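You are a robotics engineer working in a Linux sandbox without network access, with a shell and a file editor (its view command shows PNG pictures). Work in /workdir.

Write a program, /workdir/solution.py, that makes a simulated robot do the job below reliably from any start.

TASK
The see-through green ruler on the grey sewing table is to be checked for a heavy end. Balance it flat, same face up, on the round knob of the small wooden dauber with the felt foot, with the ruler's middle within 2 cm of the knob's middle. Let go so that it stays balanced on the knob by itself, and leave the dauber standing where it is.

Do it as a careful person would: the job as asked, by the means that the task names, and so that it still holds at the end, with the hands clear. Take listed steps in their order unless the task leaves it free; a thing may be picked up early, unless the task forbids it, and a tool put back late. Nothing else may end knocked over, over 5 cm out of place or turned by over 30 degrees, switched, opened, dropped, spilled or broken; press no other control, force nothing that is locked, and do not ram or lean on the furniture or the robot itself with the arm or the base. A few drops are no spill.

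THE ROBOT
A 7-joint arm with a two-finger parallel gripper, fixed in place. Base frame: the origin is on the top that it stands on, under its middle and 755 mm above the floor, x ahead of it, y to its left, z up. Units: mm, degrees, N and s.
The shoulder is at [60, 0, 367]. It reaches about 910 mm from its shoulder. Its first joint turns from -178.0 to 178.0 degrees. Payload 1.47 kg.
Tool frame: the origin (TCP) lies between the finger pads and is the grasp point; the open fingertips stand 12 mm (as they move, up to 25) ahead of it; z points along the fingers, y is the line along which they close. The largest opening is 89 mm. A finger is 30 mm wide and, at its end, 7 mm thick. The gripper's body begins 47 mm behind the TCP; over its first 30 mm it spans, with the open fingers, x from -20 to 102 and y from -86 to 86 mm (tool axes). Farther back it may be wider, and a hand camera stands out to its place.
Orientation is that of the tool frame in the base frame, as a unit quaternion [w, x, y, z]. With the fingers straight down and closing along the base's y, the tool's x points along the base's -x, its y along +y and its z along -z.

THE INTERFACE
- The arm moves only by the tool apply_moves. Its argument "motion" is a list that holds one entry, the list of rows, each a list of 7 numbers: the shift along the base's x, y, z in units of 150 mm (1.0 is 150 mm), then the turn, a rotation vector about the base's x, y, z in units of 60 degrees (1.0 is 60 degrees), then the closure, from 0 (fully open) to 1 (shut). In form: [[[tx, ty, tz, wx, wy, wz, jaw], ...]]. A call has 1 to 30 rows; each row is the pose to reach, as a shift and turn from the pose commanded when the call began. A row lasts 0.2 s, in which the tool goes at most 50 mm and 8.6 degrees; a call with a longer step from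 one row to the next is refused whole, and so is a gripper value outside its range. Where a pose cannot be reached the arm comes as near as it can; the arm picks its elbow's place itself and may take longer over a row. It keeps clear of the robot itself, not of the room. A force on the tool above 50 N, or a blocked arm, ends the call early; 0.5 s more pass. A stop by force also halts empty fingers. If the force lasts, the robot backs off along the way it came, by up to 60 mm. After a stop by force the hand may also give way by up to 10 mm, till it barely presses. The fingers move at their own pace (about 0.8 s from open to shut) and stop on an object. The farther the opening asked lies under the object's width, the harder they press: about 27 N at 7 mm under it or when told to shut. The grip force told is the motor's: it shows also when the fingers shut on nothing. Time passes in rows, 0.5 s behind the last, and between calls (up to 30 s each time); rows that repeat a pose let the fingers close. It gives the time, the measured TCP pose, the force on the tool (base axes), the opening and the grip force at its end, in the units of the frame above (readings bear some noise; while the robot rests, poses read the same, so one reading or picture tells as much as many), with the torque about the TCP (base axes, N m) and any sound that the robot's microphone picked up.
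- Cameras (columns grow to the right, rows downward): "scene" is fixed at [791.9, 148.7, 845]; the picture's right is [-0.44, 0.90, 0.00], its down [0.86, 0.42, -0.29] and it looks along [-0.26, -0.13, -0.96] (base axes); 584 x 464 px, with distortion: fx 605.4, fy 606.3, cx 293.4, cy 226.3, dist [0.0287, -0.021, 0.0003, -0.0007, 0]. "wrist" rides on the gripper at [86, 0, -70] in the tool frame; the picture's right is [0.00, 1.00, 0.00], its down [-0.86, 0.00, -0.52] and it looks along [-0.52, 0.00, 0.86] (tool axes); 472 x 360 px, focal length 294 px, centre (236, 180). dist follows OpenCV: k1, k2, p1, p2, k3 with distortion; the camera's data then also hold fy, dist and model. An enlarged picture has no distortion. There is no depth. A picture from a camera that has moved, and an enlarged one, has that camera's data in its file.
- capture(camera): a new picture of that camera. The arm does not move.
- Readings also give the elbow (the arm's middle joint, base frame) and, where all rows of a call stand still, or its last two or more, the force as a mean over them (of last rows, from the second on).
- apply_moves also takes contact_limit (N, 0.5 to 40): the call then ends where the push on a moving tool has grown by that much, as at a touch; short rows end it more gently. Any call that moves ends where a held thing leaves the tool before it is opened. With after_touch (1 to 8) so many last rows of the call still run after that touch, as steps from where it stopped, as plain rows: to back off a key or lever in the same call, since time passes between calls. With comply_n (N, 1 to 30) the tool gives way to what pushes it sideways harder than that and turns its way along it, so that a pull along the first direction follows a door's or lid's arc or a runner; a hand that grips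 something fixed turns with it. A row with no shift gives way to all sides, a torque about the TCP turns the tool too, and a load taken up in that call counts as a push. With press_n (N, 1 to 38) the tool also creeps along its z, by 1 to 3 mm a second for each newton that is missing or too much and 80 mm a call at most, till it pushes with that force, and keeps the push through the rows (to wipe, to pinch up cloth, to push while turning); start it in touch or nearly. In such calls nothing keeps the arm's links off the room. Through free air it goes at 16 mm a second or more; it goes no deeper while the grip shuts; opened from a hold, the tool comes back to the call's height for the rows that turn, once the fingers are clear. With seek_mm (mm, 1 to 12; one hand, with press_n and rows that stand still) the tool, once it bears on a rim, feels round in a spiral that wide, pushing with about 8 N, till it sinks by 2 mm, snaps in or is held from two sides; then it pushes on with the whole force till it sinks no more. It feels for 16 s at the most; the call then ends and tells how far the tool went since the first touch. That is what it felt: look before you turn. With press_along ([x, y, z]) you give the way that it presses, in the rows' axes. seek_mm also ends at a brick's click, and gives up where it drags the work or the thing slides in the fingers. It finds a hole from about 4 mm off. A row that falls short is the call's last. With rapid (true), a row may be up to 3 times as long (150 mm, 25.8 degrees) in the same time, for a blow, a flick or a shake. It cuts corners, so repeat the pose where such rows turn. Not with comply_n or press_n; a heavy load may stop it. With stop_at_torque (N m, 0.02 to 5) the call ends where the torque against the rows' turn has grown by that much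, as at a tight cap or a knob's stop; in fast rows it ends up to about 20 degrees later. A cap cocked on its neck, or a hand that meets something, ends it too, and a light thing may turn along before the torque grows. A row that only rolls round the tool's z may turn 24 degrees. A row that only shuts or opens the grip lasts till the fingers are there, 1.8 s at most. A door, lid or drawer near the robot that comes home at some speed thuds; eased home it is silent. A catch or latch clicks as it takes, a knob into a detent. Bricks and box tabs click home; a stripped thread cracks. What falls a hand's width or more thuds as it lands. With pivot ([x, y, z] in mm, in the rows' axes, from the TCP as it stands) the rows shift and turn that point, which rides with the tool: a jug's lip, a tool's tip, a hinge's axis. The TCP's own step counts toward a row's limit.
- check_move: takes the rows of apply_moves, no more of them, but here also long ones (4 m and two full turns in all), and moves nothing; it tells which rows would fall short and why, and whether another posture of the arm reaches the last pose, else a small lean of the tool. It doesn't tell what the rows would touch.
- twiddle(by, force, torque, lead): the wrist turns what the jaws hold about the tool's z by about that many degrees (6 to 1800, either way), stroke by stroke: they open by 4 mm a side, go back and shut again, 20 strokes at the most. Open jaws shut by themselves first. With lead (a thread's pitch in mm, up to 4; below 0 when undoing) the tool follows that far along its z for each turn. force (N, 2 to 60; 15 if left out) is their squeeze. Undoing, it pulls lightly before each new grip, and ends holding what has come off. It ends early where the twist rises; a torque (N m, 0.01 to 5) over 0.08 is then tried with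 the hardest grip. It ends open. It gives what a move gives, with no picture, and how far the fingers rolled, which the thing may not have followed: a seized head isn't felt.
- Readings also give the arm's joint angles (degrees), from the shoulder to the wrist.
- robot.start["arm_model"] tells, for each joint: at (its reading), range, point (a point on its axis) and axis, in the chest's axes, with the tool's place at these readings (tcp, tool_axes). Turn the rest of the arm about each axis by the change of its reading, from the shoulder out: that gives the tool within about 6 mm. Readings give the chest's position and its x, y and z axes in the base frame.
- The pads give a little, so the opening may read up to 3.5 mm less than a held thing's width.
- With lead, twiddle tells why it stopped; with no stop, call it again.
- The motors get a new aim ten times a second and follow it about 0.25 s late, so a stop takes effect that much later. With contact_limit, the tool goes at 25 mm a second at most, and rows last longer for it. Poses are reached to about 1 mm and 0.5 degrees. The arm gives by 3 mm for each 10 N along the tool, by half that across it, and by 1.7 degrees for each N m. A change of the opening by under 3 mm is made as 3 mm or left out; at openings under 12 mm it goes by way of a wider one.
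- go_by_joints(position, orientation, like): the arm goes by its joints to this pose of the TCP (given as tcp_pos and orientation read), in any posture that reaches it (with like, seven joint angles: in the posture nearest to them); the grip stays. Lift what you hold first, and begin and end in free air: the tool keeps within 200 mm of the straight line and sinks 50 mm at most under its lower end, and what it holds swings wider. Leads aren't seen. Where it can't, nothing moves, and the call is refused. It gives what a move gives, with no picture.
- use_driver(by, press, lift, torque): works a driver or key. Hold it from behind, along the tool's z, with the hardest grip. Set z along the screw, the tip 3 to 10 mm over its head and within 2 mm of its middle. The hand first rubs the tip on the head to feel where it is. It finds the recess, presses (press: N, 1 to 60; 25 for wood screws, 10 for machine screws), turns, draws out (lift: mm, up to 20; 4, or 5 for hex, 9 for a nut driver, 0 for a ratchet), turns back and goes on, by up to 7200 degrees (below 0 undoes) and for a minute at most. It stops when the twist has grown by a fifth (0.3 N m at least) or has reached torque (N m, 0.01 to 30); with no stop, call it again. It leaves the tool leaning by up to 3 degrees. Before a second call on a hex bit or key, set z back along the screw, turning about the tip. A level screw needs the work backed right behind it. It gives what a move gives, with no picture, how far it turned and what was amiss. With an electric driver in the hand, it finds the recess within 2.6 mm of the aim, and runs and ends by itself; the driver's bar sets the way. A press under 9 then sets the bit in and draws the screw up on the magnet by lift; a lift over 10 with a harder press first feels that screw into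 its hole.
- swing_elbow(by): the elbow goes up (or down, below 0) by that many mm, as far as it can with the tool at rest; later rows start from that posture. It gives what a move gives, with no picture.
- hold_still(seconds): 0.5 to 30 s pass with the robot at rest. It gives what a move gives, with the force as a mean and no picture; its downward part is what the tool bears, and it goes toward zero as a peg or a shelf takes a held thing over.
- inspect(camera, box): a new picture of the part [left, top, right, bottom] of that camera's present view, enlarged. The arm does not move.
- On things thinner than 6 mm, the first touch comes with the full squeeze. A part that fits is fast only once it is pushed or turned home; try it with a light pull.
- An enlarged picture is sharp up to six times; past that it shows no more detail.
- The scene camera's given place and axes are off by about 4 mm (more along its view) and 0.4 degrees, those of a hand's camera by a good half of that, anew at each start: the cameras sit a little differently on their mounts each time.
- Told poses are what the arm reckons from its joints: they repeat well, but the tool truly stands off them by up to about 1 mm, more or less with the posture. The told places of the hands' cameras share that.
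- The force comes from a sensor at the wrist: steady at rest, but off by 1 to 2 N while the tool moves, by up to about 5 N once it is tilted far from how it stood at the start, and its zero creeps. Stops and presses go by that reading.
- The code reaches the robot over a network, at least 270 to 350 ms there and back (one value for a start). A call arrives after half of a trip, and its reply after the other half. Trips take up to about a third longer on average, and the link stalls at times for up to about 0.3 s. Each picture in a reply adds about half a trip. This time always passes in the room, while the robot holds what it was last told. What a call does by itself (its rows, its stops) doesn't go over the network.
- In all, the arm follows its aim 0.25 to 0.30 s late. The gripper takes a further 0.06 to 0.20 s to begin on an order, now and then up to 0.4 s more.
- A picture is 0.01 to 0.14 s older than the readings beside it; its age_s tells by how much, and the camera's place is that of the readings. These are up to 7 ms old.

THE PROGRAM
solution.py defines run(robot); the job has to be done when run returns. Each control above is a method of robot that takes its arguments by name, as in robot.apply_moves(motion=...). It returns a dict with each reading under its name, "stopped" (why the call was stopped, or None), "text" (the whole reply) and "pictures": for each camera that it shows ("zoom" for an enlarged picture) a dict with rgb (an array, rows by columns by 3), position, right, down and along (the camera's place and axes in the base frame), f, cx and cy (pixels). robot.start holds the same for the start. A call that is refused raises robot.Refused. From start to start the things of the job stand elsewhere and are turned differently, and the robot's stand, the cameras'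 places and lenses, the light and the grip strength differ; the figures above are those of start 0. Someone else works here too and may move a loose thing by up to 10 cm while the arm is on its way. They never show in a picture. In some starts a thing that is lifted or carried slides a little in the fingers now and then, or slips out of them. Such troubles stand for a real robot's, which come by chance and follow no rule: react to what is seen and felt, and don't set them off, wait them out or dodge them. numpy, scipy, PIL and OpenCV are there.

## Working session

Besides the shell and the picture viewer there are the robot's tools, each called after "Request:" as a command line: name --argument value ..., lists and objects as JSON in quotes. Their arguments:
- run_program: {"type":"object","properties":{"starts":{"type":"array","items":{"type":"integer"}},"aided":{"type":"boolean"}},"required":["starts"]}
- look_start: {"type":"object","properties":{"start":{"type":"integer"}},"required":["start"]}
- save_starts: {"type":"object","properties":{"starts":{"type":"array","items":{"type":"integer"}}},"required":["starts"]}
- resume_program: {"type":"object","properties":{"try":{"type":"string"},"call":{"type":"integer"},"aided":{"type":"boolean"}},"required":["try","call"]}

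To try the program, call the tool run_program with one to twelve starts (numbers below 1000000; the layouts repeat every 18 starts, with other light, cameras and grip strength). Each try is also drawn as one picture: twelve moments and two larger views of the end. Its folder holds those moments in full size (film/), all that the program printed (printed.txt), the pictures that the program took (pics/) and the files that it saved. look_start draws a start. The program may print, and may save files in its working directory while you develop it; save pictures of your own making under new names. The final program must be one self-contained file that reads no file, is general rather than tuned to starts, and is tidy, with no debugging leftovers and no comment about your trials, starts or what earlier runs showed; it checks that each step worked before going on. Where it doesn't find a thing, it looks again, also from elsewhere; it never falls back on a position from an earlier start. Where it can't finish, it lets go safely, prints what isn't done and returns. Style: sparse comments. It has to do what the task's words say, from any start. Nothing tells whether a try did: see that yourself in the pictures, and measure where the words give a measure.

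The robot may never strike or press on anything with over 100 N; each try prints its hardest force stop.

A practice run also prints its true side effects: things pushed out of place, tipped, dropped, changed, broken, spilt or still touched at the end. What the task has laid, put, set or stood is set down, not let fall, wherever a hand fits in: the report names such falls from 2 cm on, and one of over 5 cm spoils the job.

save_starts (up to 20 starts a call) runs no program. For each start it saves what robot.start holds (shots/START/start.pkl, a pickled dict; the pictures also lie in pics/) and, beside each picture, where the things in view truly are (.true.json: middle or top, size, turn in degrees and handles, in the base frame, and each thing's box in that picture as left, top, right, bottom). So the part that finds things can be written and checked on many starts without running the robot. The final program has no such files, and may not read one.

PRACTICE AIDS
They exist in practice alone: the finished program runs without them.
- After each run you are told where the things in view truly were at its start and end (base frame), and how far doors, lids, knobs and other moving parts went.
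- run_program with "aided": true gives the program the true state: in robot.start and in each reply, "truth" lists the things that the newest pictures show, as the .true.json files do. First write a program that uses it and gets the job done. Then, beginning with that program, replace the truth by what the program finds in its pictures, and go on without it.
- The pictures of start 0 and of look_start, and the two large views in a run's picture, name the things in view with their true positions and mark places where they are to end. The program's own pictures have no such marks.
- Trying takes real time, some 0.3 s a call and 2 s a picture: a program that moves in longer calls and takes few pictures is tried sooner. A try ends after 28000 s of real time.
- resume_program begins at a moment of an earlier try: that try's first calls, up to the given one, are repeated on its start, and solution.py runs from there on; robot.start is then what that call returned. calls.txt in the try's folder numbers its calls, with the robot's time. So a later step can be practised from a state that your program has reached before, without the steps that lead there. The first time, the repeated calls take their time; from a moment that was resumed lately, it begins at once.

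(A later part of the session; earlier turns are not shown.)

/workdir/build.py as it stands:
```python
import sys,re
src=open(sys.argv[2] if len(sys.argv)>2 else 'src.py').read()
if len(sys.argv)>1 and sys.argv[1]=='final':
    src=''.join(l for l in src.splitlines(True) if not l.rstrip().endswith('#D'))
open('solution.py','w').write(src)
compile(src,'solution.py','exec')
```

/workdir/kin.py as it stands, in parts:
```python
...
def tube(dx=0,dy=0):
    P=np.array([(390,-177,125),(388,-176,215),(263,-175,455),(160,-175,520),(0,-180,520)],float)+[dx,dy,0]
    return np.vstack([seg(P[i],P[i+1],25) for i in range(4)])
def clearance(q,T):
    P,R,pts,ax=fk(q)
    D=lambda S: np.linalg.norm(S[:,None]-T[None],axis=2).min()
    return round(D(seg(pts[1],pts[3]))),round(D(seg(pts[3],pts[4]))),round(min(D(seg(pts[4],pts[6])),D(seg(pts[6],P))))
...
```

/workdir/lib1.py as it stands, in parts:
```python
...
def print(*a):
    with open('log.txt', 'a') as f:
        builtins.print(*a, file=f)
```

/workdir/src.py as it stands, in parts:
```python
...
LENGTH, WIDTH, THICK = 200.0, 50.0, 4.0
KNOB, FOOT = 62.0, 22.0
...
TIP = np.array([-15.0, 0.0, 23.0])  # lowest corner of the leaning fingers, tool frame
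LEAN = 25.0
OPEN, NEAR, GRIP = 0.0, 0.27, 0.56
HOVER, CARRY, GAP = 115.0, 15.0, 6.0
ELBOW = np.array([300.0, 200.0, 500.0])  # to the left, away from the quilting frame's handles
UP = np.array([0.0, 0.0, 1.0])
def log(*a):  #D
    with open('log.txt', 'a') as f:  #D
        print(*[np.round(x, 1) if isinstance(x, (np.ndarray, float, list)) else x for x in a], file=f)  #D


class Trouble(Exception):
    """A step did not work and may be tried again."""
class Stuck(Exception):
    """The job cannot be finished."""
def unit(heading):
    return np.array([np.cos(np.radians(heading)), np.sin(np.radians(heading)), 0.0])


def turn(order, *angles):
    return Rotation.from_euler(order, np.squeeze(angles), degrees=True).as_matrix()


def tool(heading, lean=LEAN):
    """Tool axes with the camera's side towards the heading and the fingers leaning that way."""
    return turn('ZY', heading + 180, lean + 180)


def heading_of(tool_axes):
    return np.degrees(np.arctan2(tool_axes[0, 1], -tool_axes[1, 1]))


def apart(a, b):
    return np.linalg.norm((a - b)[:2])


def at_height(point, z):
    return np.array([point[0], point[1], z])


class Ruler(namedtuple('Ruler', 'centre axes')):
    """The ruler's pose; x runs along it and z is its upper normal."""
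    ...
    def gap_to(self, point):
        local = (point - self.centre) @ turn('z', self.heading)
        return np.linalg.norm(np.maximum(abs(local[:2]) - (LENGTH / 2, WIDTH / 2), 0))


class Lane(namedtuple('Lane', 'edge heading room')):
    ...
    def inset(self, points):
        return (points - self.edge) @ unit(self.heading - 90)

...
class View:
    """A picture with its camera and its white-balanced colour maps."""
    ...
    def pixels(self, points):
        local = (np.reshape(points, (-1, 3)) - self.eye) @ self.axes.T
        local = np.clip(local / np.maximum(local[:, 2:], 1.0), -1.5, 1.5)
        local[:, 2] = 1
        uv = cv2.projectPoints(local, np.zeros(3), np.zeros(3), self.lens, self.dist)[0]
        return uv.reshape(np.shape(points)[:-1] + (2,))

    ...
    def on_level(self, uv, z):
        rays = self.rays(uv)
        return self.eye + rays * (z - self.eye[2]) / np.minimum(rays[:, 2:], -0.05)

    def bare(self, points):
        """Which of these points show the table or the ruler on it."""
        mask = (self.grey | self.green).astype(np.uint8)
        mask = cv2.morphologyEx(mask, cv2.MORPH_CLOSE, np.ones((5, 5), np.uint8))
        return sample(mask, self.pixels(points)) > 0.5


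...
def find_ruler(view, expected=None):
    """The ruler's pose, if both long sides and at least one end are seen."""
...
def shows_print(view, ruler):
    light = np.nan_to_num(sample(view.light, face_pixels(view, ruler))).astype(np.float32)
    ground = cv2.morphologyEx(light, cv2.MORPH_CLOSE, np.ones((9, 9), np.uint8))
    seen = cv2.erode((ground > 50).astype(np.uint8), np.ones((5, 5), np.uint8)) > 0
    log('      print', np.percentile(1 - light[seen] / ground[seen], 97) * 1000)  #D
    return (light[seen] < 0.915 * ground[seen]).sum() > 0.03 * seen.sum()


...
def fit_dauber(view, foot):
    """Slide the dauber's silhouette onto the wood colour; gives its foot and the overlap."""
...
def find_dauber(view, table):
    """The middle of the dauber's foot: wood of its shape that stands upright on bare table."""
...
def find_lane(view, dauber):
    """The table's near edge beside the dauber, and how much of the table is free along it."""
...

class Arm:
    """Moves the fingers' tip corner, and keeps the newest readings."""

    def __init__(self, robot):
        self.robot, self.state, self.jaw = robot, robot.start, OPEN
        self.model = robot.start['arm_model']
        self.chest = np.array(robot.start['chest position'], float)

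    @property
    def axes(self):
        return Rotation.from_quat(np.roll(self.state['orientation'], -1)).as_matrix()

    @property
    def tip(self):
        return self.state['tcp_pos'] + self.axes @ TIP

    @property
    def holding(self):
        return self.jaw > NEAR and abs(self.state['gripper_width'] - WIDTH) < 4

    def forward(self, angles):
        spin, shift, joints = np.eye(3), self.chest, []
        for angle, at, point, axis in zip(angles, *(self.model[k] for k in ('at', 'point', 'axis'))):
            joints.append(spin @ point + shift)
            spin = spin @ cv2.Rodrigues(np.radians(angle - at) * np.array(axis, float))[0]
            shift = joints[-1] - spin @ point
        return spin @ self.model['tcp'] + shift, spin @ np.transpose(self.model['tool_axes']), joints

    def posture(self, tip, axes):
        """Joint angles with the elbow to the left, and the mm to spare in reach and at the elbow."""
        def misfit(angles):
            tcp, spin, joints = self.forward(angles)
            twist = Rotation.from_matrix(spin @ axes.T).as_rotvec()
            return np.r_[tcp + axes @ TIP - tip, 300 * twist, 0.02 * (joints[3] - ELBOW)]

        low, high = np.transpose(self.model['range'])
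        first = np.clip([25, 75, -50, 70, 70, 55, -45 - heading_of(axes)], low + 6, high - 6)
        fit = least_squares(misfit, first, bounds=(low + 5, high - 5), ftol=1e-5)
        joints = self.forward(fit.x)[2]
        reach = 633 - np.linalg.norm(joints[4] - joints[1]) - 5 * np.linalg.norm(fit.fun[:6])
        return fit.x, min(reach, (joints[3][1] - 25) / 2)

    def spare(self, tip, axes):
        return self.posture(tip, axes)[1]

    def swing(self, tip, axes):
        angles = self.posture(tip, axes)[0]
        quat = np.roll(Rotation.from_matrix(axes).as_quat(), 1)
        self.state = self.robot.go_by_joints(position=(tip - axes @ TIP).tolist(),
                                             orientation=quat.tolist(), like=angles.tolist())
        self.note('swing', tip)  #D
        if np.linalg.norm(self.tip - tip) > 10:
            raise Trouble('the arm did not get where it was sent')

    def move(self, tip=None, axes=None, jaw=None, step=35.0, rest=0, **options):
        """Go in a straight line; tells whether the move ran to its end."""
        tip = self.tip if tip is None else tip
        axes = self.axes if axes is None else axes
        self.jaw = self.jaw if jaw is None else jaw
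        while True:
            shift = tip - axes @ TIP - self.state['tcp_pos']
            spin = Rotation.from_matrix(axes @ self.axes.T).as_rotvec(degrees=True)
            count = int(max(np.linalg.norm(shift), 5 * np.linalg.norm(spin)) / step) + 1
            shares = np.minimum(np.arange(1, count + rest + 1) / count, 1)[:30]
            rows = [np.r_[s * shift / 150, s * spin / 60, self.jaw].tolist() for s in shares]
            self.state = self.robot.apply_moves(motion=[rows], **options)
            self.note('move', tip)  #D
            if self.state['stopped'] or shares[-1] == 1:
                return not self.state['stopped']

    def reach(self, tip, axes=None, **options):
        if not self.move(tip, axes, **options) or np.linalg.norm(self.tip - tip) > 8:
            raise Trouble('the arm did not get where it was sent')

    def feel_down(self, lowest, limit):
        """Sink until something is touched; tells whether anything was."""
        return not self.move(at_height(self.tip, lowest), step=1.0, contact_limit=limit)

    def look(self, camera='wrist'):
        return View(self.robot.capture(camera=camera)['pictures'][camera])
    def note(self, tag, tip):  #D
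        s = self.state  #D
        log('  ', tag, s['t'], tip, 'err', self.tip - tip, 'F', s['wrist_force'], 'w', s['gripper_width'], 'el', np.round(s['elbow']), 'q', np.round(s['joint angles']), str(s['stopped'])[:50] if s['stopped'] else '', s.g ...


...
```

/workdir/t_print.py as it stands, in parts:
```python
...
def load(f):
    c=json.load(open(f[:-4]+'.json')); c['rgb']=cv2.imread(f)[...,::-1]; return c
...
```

View /workdir/v.png

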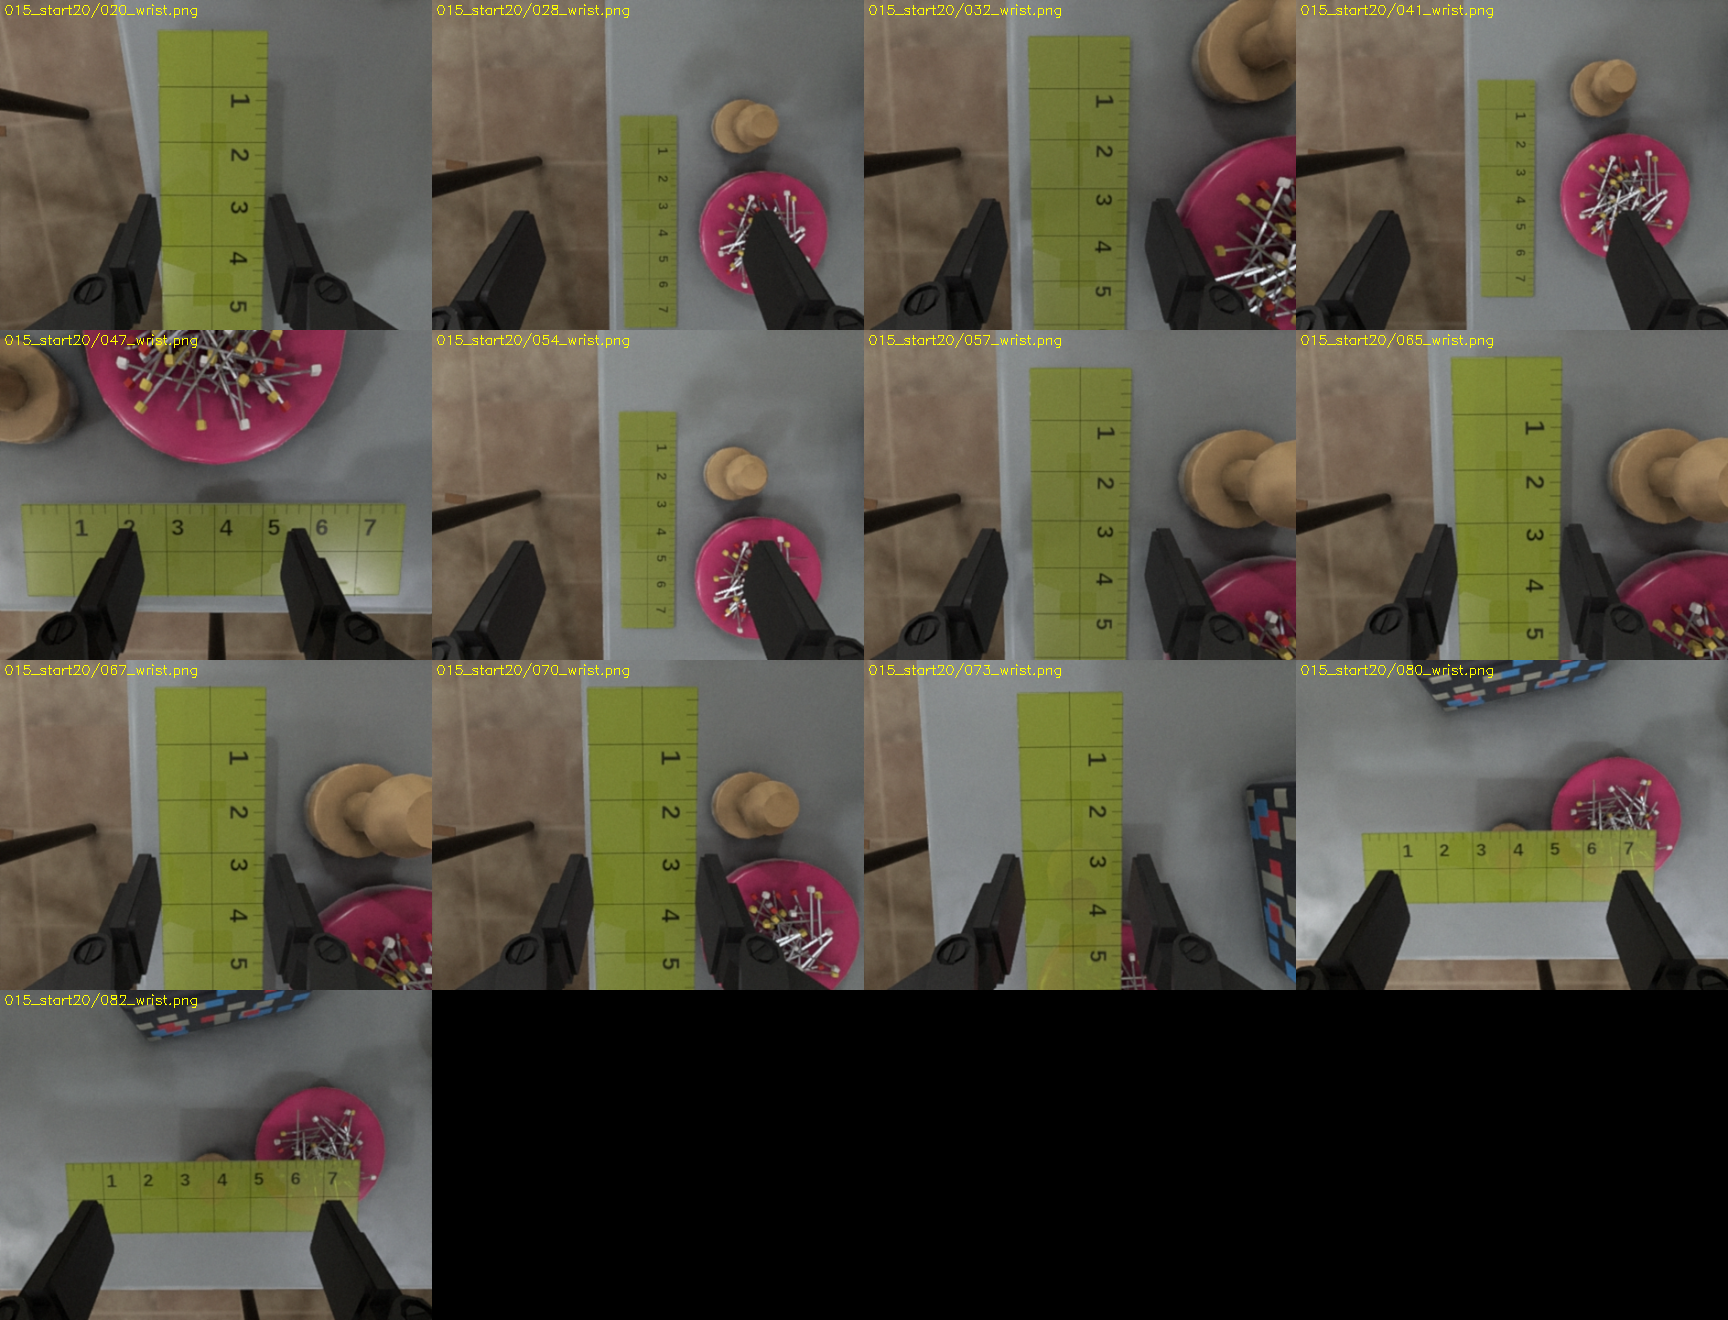

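```bash
cd /workdir && cp src.py src_v1.py && python3 - <<'E'
s=open('src.py').read()
a=s.index("class Arm:")
s=s[:a]+'''class Arm:
    """Moves the fingers' tip corner, and keeps the newest readings."""

    def __init__(self, robot):
        self.robot, self.state = robot, robot.start
        self.jaw, self.grip_width = OPEN, None
        self.model = robot.start['arm_model']
        self.chest = np.array(robot.start['chest position'], float)

    @property
    def axes(self):
        return Rotation.from_quat(np.roll(self.state['orientation'], -1)).as_matrix()

    @property
    def tip(self):
        return self.state['tcp_pos'] + self.axes @ TIP

    @property
    def holding(self):
        return self.grip_width is not None and abs(self.state['gripper_width'] - self.grip_width) < 1.5

    def forward(self, angles):
        spin, shift, joints = np.eye(3), self.chest, []
        for angle, at, point, axis in zip(angles, *(self.model[k] for k in ('at', 'point', 'axis'))):
            joints.append(spin @ point + shift)
            spin = spin @ cv2.Rodrigues(np.radians(angle - at) * np.array(axis, float))[0]
            shift = joints[-1] - spin @ point
        return spin @ self.model['tcp'] + shift, spin @ np.transpose(self.model['tool_axes']), joints

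    def posture(self, tip, axes):
        """Joint angles with the elbow to the left, and the mm to spare in reach and at the elbow."""
        def misfit(angles):
            tcp, spin, joints = self.forward(angles)
            twist = Rotation.from_matrix(spin @ axes.T).as_rotvec()
            return np.r_[tcp + axes @ TIP - tip, 300 * twist, 0.02 * (joints[3] - ELBOW)]

        low, high = np.transpose(self.model['range'])
        first = np.clip([25, 75, -50, 70, 70, 55, -45 - heading_of(axes)], low + 6, high - 6)
        fit = least_squares(misfit, first, bounds=(low + 5, high - 5), ftol=1e-5)
        joints = self.forward(fit.x)[2]
        reach = 633 - np.linalg.norm(joints[4] - joints[1]) - 5 * np.linalg.norm(fit.fun[:6])
        return fit.x, min(reach, (joints[3][1] - 25) / 2)

    def spare(self, tip, axes):
        return self.posture(tip, axes)[1]

    def swing(self, tip, axes):
        """Go by the joints, so that the elbow ends on the left."""
        angles = self.posture(tip, axes)[0]
        quat = np.roll(Rotation.from_matrix(axes).as_quat(), 1)
        self.state = self.robot.go_by_joints(position=(tip - axes @ TIP).tolist(),
                                             orientation=quat.tolist(), like=angles.tolist())
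        self.note('swing', tip)  #D
        if np.linalg.norm(self.tip - tip) > 10:
            raise Trouble('the arm did not get where it was sent')

    def follow(self, poses, **options):
        """Pass through these poses, a row each; tells whether the move ran to its end."""
        for first in range(0, len(poses), 30):
            rows = []
            for tip, axes in poses[first:first + 30]:
                shift = tip - axes @ TIP - self.state['tcp_pos']
                spin = Rotation.from_matrix(axes @ self.axes.T).as_rotvec(degrees=True)
                rows.append(np.r_[shift / 150, spin / 60, self.jaw].tolist())
            self.state = self.robot.apply_moves(motion=[rows], **options)
            self.note('move', tip)  #D
            if self.state['stopped']:
                return False
        return True

    def move(self, tip=None, axes=None, jaw=None, step=35.0, rest=0, **options):
        """Go in a straight line; tells whether the move ran to its end."""
        self.jaw = self.jaw if jaw is None else jaw
        if self.jaw < GRIP:
            self.grip_width = None
        shift = np.zeros(3) if tip is None else tip - self.tip
        spin = np.zeros(3) if axes is None else Rotation.from_matrix(axes @ self.axes.T).as_rotvec()
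        count = int(max(np.linalg.norm(shift), 300 * np.linalg.norm(spin)) / step) + 1
        shares = np.minimum(np.arange(1, count + rest + 1) / count, 1)
        return self.follow([(self.tip + s * shift, cv2.Rodrigues(s * spin)[0] @ self.axes)
                            for s in shares], **options)

    def reach(self, tip, axes=None, **options):
        if not self.move(tip, axes, **options) or np.linalg.norm(self.tip - tip) > 8:
            raise Trouble('the hand met something on its way')

    def feel_down(self, lowest, limit=2.0):
        """Sink until something is touched; tells whether anything was."""
        return not self.move(at_height(self.tip, lowest), step=1.0, contact_limit=limit)

    def close(self):
        self.move(jaw=GRIP, rest=3)
        width = self.state['gripper_width']
        self.grip_width = width if abs(width - WIDTH) < 4 else None

    def look(self, camera='wrist'):
        return View(self.robot.capture(camera=camera)['pictures'][camera])
    def note(self, tag, tip):  #D
        s = self.state  #D
        log('  ', tag, s['t'], tip, 'err', self.tip - tip, 'F', s['wrist_force'], 'w', s['gripper_width'], 'el', np.round(s['elbow']), 'q', np.round(s['joint angles']), str(s['stopped'])[:50] if s['stopped'] else '', s.get('sound') or '')  #D


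class Job:
    def __init__(self, robot):
        self.robot, self.arm = robot, Arm(robot)
        self.table = None  # the table's height as the wrist camera sees it
        self.touched = None  # and as the fingers felt it
        self.dauber = self.lane = self.view = None
        self.printed = None  # whether the print lay up at the start
        self.blocked = False  # whether the last grip failed

    def run(self):
        ruler = self.get_bearings()
        for _ in range(40):
            try:
                ruler = ruler or self.glance()
                if self.on_knob(ruler):
                    return self.finish(ruler)
                self.advance(self.inspect(ruler))
            except (Trouble, self.robot.Refused) as trouble:
                log('TROUBLE', str(trouble)[:200])  #D
            ruler = None
            self.let_go()
        raise Stuck('it would not stay in the fingers or on the knob')

    def advance(self, ruler):
        if shows_print(self.view, ruler) != self.printed and ruler.tilt < 4:
            self.turn_over(ruler)
        elif self.blocked or not self.can_grip(ruler) or not self.fingers_fit(ruler):
            self.slide(ruler, [self.grip_place(ruler)])
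        else:
            self.grip(ruler)
            self.carry()
            self.place()

    def get_bearings(self):
        """Find the ruler, the dauber and the lane between them."""
        arm = self.arm
        scene = View(self.robot.start['pictures']['scene'])
        self.leave_start()
        ruler = find_ruler(scene) or self.search()
        self.table = ruler.centre[2] - THICK / 2
        dauber = find_dauber(scene, self.table)
        spots = [] if dauber is None else [dauber - (80, 100, 0), dauber - (110, 60, 0)]
        for spot in spots + [(620, 200), (620, 0)]:
            arm.swing(at_height(spot, self.table + 200), tool(80))
            view = arm.look()
            self.dauber = find_dauber(view, self.table)
            self.lane = None if self.dauber is None else find_lane(view, self.dauber)
            if self.lane:
                log('survey', self.dauber, find_dauber.info, self.lane, 'ruler', ruler.centre)  #D
                return ruler
        raise Stuck('the dauber was not found')

    def leave_start(self):
        """Rise above the quilting frame's handles and come out over the table on the left."""
        arm = self.arm
        x, y, _ = arm.tip
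        for way in ((x + 15, y), (max(x + 15, 575), y), (575, max(y, 100))):
            if np.linalg.norm(at_height(way, 357) - arm.tip) > 5:
                arm.move(at_height(way, 357))

    def sight(self, view, expected=None):
        ruler = find_ruler(view, expected)
        log('sight', *((ruler.centre, ruler.heading, ruler.tilt, *find_ruler.info) if ruler else ['none']))  #D
        if ruler and (self.table is None or -30 < ruler.centre[2] - self.table < 100):
            return ruler
        return None

    def search(self):
        """Look for the ruler from high along the table, with both cameras."""
        for y in (100, 280, -60, -200):
            self.arm.swing(np.array([640.0, y, 250]), tool(0))
            ruler = self.sight(self.arm.look()) or self.sight(self.arm.look('scene'))
            if ruler:
                return ruler
        raise Stuck('it is not to be seen on the table')

    def glance(self):
        return self.sight(self.arm.look()) or self.search()

    def inspect(self, ruler):
        """Look at the ruler from straight above, following it if it is not where it was."""
        arm = self.arm
        for _ in range(5):
            tip, axes = self.grip_pose(ruler) if self.can_grip(ruler) else self.slide_pose(ruler)
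            arm.swing(tip + HOVER * UP, axes)
            self.view = arm.look()
            seen = self.sight(self.view, ruler)
            if seen and apart(seen.centre, ruler.centre) < 30:
                if self.printed is None:
                    self.printed = shows_print(self.view, seen)
                    self.table = seen.centre[2] - THICK / 2
                return seen
            ruler = seen or self.search()
        raise Trouble('the ruler cannot be seen clearly')

    def on_knob(self, ruler):
        return ruler.centre[2] > self.table + KNOB - 10 and ruler.tilt < 4

    def lying(self, centre, heading):
        return Ruler(at_height(centre, self.table + THICK / 2), turn('z', heading))

    def in_lane(self, station):
        return self.lying(self.lane.point(station), self.lane.heading)

    def beside_dauber(self):
        heading = self.lane.heading - 12
        return self.lying(self.dauber - 45 * unit(heading) + 70 * unit(heading + 90), heading)

    def first_station(self):
        """The lane's start: as far to the right as the ruler can be gripped with ease."""
        for station in range(-350, -200, 15):
            if self.arm.spare(*self.grip_pose(self.in_lane(station))) > 12:
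                return station
        return -200

    def grip_place(self, ruler):
        station = self.lane.station(ruler.centre)
        if station > -130:
            return self.beside_dauber()
        return self.in_lane(np.clip(station, self.first_station(), -200))

    def grip_pose(self, ruler, lead=0.0):
        return ruler.centre + lead * unit(ruler.heading), tool(ruler.heading)

    def can_grip(self, ruler):
        ahead, aside, _ = (self.dauber - ruler.centre) @ turn('z', ruler.heading)
        clear = np.hypot(ahead, aside) > 110 or (ahead > 15 and aside < -57)
        entry = self.in_lane(self.lane.station(ruler.centre))
        return (clear and ruler.tilt < 4 and abs(ruler.heading - self.lane.heading) < 45
                and self.arm.spare(*self.grip_pose(ruler)) > 0
                and self.arm.spare(*self.grip_pose(entry)) > -5)

    def fingers_fit(self, ruler):
        """Whether the table is bare under both open fingers, which thicken upwards."""
        flanks = [(x - z / 2, side * y, z - THICK / 2) for x in range(0, 33, 4) for side in (1, -1)
                  for y, z in ((34, 0), (42, 0), (48, 13), (53, 26))]
        spots = ruler.centre + np.array(flanks) @ turn('z', ruler.heading).T
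        taken = ~self.view.bare(spots) & (self.lane.inset(self.view.on_level(
            self.view.pixels(spots), self.table)) > 8)
        log('      fingers', taken.sum())  #D
        return taken.sum() < 3

    def slide_pose(self, ruler):
        """Both fingertips on the ruler's face; on the robot's right, near its left end."""
        along = ruler.axes[:, 0] * np.sign(ruler.axes[:, 0] @ unit(ruler.heading))
        lead, skew = (50, -18) if ruler.centre[1] < -60 else (0, 0)
        if ruler.tilt > 4:
            lead = -50 * np.sign(along[2])
        tip = ruler.centre + lead * along + 5 * unit(ruler.heading + 90) + THICK / 2 * UP
        for lean, least in ((LEAN, 0), (LEAN + 12, -14)):
            axes = tool(ruler.heading - 90 + skew, lean)
            if self.arm.spare(tip, axes) > least:
                return tip, axes
        raise Stuck('it lies out of reach')

    def come_down(self, ruler, tip, axes):
        """Bring the fingers just over the ruler and see that it still lies there."""
        arm = self.arm
        if np.linalg.norm(arm.axes - axes) > 0.3 or apart(arm.tip, tip) > 40:
            arm.swing(tip + HOVER * UP, axes)
        arm.reach(tip + 50 * UP, axes, jaw=NEAR)
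        self.blocked = True
        arm.reach(tip + 12 * UP, axes, step=5, contact_limit=3)
        self.blocked = False
        seen = self.sight(arm.look(), ruler)
        if not seen or apart(seen.centre, ruler.centre) > 8 or abs(seen.heading - ruler.heading) > 5:
            raise Trouble('the ruler has moved')
        return seen

    def slide(self, ruler, places):
        """Draw the ruler over the table, under light pressure, through these places."""
        arm = self.arm
        least = min(FOOT, ruler.gap_to(self.dauber)) - 8
        for start, end in zip([ruler] + places, places):
            for share in np.linspace(0, 1, 20):
                passing = self.lying(start.centre + share * (end.centre - start.centre),
                                     start.heading + share * (end.heading - start.heading))
                if passing.gap_to(self.dauber) < least:
                    raise Stuck('it lies behind the dauber')
        tip, axes = self.slide_pose(ruler)
        log('SLIDE to', *[(p.centre.round().tolist(), round(p.heading)) for p in places])  #D
        self.come_down(ruler, tip, axes)
        if not arm.feel_down(tip[2] - 12):
            raise Trouble('the ruler was not felt')
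        for place in places:
            spin = turn('z', place.heading - ruler.heading)
            arm.move(at_height(place.centre + spin @ (tip - ruler.centre), arm.tip[2]), spin @ axes,
                     step=12, rest=1, press_n=6, press_along=[0, 0, -1])

    def grip(self, ruler, lead=0.0):
        """Pinch the ruler across its width, with the fingertips just clear of the table."""
        arm = self.arm
        log('GRIP')  #D
        ruler = self.come_down(ruler, *self.grip_pose(ruler, lead))
        self.table = ruler.centre[2] - THICK / 2
        tip, axes = self.grip_pose(ruler, lead)
        arm.reach(at_height(tip, arm.tip[2]), axes, step=10)
        if arm.feel_down(self.table - 12) and arm.tip[2] < self.table + 6:
            arm.move(arm.tip + 2.2 * UP, rest=1)
            arm.close()
        self.blocked = not arm.holding
        if self.blocked:
            raise Trouble('the fingers did not get hold of the ruler')
        self.touched = arm.tip[2]

    def bring(self, tip, axes, step=20.0):
        if not (self.arm.move(tip, axes, step=step) and self.arm.holding):
            raise Trouble('the ruler left the fingers')

    def in_hand(self):
        """See how the ruler sits in the fingers."""
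        arm = self.arm
        self.view = arm.look()
        centre = arm.tip + (self.table + THICK / 2 - self.touched) * UP
        ruler = find_ruler(self.view, Ruler(centre, turn('z', heading_of(arm.axes))))
        log('in hand', *((ruler.centre - centre, ruler.heading, ruler.tilt, *find_ruler.info) if ruler else ['none']))  #D
        if not ruler or np.linalg.norm(ruler.centre - centre) > 12 or ruler.tilt > 8:
            raise Trouble('the ruler sits badly in the fingers')
        return ruler

    def carry(self):
        """Take the ruler along the lane, low over the table, to the dauber's near side."""
        arm, lane = self.arm, self.lane
        height = self.touched + (CARRY if lane.room > WIDTH + 22 else KNOB + 20)
        self.bring(at_height(arm.tip, height), arm.axes)
        self.in_hand()
        places = [self.beside_dauber()]
        start, end = lane.station(arm.tip), lane.station(places[0].centre)
        if start < end - 30:
            places = [self.in_lane(start), self.in_lane(end)] + places
        for place in places:
            self.bring(at_height(place.centre, height), tool(place.heading))
        self.in_hand()

    def level_over(self, ruler, centre, heading):
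        """The tool's pose that has the held ruler level with its middle at this point."""
        arm = self.arm
        spin = (turn('z', heading - heading_of(arm.axes))
                @ Rotation.align_vectors([UP], [ruler.axes[:, 2]])[0].as_matrix())
        tip = centre + spin @ (arm.tip - ruler.centre)
        return at_height(tip, max(tip[2], self.touched + KNOB + GAP - 2)), spin @ arm.axes

    def heading_at_knob(self):
        for heading in self.lane.heading - np.arange(12, 70, 6):
            if self.arm.spare(at_height(self.dauber, self.table + KNOB + GAP), tool(heading)) > -2:
                return heading
        raise Stuck('the dauber is out of reach')

    def place(self):
        arm = self.arm
        heading = self.heading_at_knob()
        self.bring(at_height(arm.tip, self.touched + KNOB + GAP), arm.axes)
        ruler = self.in_hand()
        dauber, overlap = fit_dauber(self.view, at_height(self.dauber, self.table))
        log('PLACE', dauber, overlap * 100, heading)  #D
        if overlap < 0.7:
            raise Trouble('the dauber is not where it was')
        self.dauber = dauber
        over = dauber + (KNOB + GAP + THICK / 2) * UP
        # The ruler comes in sideways: dropped off-centre lengthwise, it would shoot off the table.
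        tip, axes = self.level_over(ruler, over, heading)
        self.bring(tip + 54 * unit(heading + 90), axes)
        if HOOK: HOOK(self, tip, axes, heading)  #D
        self.bring(tip, axes)
        ruler = self.in_hand()
        if apart(ruler.centre, over) > 2 or ruler.tilt > 2:
            self.bring(*self.level_over(ruler, over, heading), step=5)
        for _ in range(3):
            felt = arm.feel_down(self.touched + KNOB - 4, 1.5)
            ruler = self.in_hand()
            if ruler.centre[2] < over[2] - GAP + 2.5:
                break
        log('set', felt, ruler.centre - over + GAP * UP, arm.tip[2] - self.touched)  #D
        if not felt or apart(ruler.centre, over) > 6:
            raise Trouble('the ruler does not rest on the knob')
        arm.move(jaw=NEAR, rest=4)
        arm.move(jaw=OPEN, rest=2)

    def turn_over(self, ruler):
        """Stand the ruler up by one end in the open part of the lane, and lay it down the other way."""
        arm, lane = self.arm, self.lane
        hold = LENGTH / 2 - 12
        spot = self.in_lane(self.first_station() + hold - 15)
        if self.blocked or apart(ruler.centre, spot.centre) > 20 or abs(ruler.heading - spot.heading) > 6:
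            station = lane.station(ruler.centre)
            return self.slide(ruler, [self.in_lane(station), spot] if station > -200 else [spot])
        self.grip(ruler, -hold)
        log('TURN OVER')  #D
        start, ahead, span = arm.tip, unit(lane.heading), hold + LENGTH / 2
        poses = []
        for angle in np.arange(4, 177, 4):
            rise, run = span * np.sin(np.radians(angle)), -span * np.cos(np.radians(angle))
            # Up to the vertical the hand turns with the ruler; past it, the ruler pivots in the pads.
            lean = np.interp(angle, [0, 108, 172], [LEAN, LEAN - 108, 5])
            lift = np.interp(angle, [0, 20, 96, 112], [0, 5, 5, 0])
            shift = max(run, 0) - 60 * min(angle / 90, 1)
            poses.append((start + shift * ahead + (rise + lift) * UP, tool(lane.heading, lean)))
        if HOOK2: return HOOK2(self, poses)  #D
        if arm.follow(poses):
            arm.move(jaw=NEAR, rest=3)

    def finish(self, ruler):
        self.robot.hold_still(seconds=2)
        view = self.arm.look()
        still = self.sight(view, ruler)
        if not still or not self.on_knob(still) or apart(still.centre, ruler.centre) > 10:
            raise Trouble('the ruler did not stay on the knob')
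        off = apart(still.centre, self.dauber)
        if off > 20 or shows_print(view, still) != self.printed:
            raise Stuck('it lies on the knob, but off its middle or on its other face')
        print(f'Done: the ruler balances on the knob, {off:.0f} mm off its middle.')

    def let_go(self):
        """Set down whatever is held, on the table beside the dauber, and lift the open hand."""
        arm = self.arm
        if arm.holding and apart(arm.tip, self.dauber) < 65 and arm.tip[2] > self.touched + KNOB - 8:
            place, height = self.beside_dauber(), self.touched + KNOB + GAP
            arm.move(at_height(arm.tip, height))
            arm.move(at_height(self.dauber + 54 * unit(heading_of(arm.axes) + 90), height), step=20)
            if arm.holding:
                arm.move(at_height(place.centre, height), tool(place.heading), step=20)
        if arm.holding:
            arm.move(at_height(arm.tip, self.touched + 1), step=5, contact_limit=4)
            arm.move(jaw=NEAR, rest=3)
        if self.table is not None and arm.tip[2] < self.table + KNOB + HOVER - 20:
            height = self.table + HOVER + (KNOB if arm.tip[2] > self.table + 40 else 0)
            if not arm.move(at_height(arm.tip, height), step=25):
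                arm.move(at_height(arm.tip, height), step=25)
        if arm.jaw > OPEN:
            arm.move(jaw=OPEN)


def run(robot):
    job = Job(robot)
    try:
        job.run()
    except (Stuck, Trouble, robot.Refused) as reason:
        job.let_go()
        print(f'Not done: the ruler is not balanced on the dauber as asked; {reason}.')
HOOK = HOOK2 = None  #D
'''
open('src.py','w').write(s)
E
cat > exp_flip.py <<'E'

def _h2(job, poses):
    arm = job.arm
    for k in range(0, len(poses), 4):
        ok = arm.follow(poses[k:k + 4])
        r = job.robot.capture(camera='scene')
        t = [t for t in r.get('truth', []) if 'ruler' in t['name']]
        log('   angle', 4 * (k + 4), t and (t[0]['centre'], t[0]['yaw'], t[0]['tilt'], t[0]['foot_top_z']))
        if not ok: return
    arm.move(jaw=NEAR, rest=3)
HOOK2 = _h2
_adv = Job.advance
def adv(self, ruler):
    if not hasattr(self, 'n'): self.n = 0
    face = shows_print(self.view, ruler)
    if self.n == 0 and face: self.printed = False
    if self.n == 0 and not face: self.n = 1; self.printed = True
    if self.n == 1 and face: raise Stuck('experiment over')
    self.k = getattr(self, 'k', 0) + 1
    if self.k > 8: raise Stuck('experiment too long')
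    _adv(self, ruler)
Job.advance = adv
E
python3 build.py dev && cat exp_flip.py >> solution.py && python3 - <<'E'
import sys; sys.path.insert(0,'/workdir')
from solution import *
import pickle,kin,time
class R: start=pickle.load(open('/workdir/shots/32/start.pkl','rb'))
a=Arm(R)
for x,y0,dx in ((652,-105,0),(702,-45,50)):
  for angle in range(0,180,16):
    span=188; rise, run = span * np.sin(np.radians(angle)), -span * np.cos(np.radians(angle))
    lean = np.interp(angle, [0, 108, 172], [LEAN, LEAN - 108, 5]); shift = max(run, 0) - 60 * min(angle / 90, 1)
    p=np.array([x,y0+shift,-35+rise]); q,s=a.posture(p,tool(90,lean)); print(angle,p.round(),round(lean),q.round(),round(s,1),kin.clearance(q,kin.tube(dx)))
E
```

```text
0 [ 652. -105.  -35.] 25 [  17.   80.  -56.   76.   85.   80. -146.] 9.3 (209, 178, 224)
16 [ 652. -116.   17.] 9 [  28.   73.  -59.   86.   74.   69. -140.] 35.9 (235, 226, 246)
32 [ 652. -126.   65.] -7 [  37.   68.  -61.   92.   60.   58. -130.] 54.4 (235, 262, 269)
48 [ 652. -137.  105.] -23 [  43.   65.  -61.   95.   41.   49. -115.] 65.6 (235, 287, 269)
64 [ 652. -148.  134.] -39 [ 46.  63. -59.  97.  16.  44. -96.] 70.5 (235, 301, 268)
80 [ 652. -158.  150.] -55 [ 45.  63. -54.  95. -10.  47. -74.] 70.0 (235, 310, 266)
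96 [ 652. -145.  152.] -71 [ 41.  66. -44.  88. -33.  60. -55.] 66.9 (235, 326, 269)
112 [652. -95. 139.] -78 [ 39.  69. -34.  78. -42.  74. -48.] 57.6 (235, 334, 283)
128 [652. -49. 113.] -56 [ 44.  63. -40.  85. -20.  60. -60.] 71.7 (235, 344, 305)
144 [652. -13.  76.] -34 [ 46.  61. -45.  91.   8.  49. -79.] 73.6 (235, 346, 326)
160 [652.  12.  29.] -12 [  44.   63.  -47.   92.   42.   47. -106.] 70.3 (235, 329, 342)
176 [652.  23. -22.] 5 [  38.   68.  -46.   89.   65.   53. -124.] 60.7 (235, 298, 310)
0 [702. -45. -35.] 25 [  16.   83.  -52.   63.   84.   78. -135.] 8.3 (215, 178, 226)
16 [702. -56.  17.] 9 [  26.   74.  -55.   73.   70.   68. -128.] 33.0 (236, 231, 259)
32 [702. -66.  65.] -7 [  34.   70.  -56.   78.   53.   61. -117.] 49.2 (236, 270, 293)
48 [702. -77. 105.] -23 [  39.   67.  -56.   80.   33.   56. -103.] 58.7 (236, 297, 289)
64 [702. -88. 134.] -39 [ 40.  66. -53.  79.  10.  56. -87.] 58.6 (236, 313, 287)
80 [702. -98. 150.] -55 [ 39.  68. -47.  75. -12.  61. -72.] 48.3 (236, 320, 283)
96 [702. -85. 152.] -71 [ 35.  74. -38.  64. -32.  74. -59.] 24.4 (236, 318, 288)
112 [702. -35. 139.] -78 [ 33.  84. -30.  46. -39.  89. -57.] -4.1 (236, 315, 311)
128 [702.  11. 113.] -56 [ 36.  74. -33.  56. -20.  76. -62.] 10.7 (236, 326, 339)
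144 [702.  47.  76.] -34 [ 38.  69. -38.  66.   4.  63. -73.] 29.3 (236, 329, 364)
160 [702.  72.  29.] -12 [ 38.  68. -41.  73.  33.  54. -93.] 43.5 (236, 324, 379)
176 [702.  83. -22.] 5 [  33.   73.  -40.   72.   56.   55. -110.] 41.6 (236, 302, 339)
```

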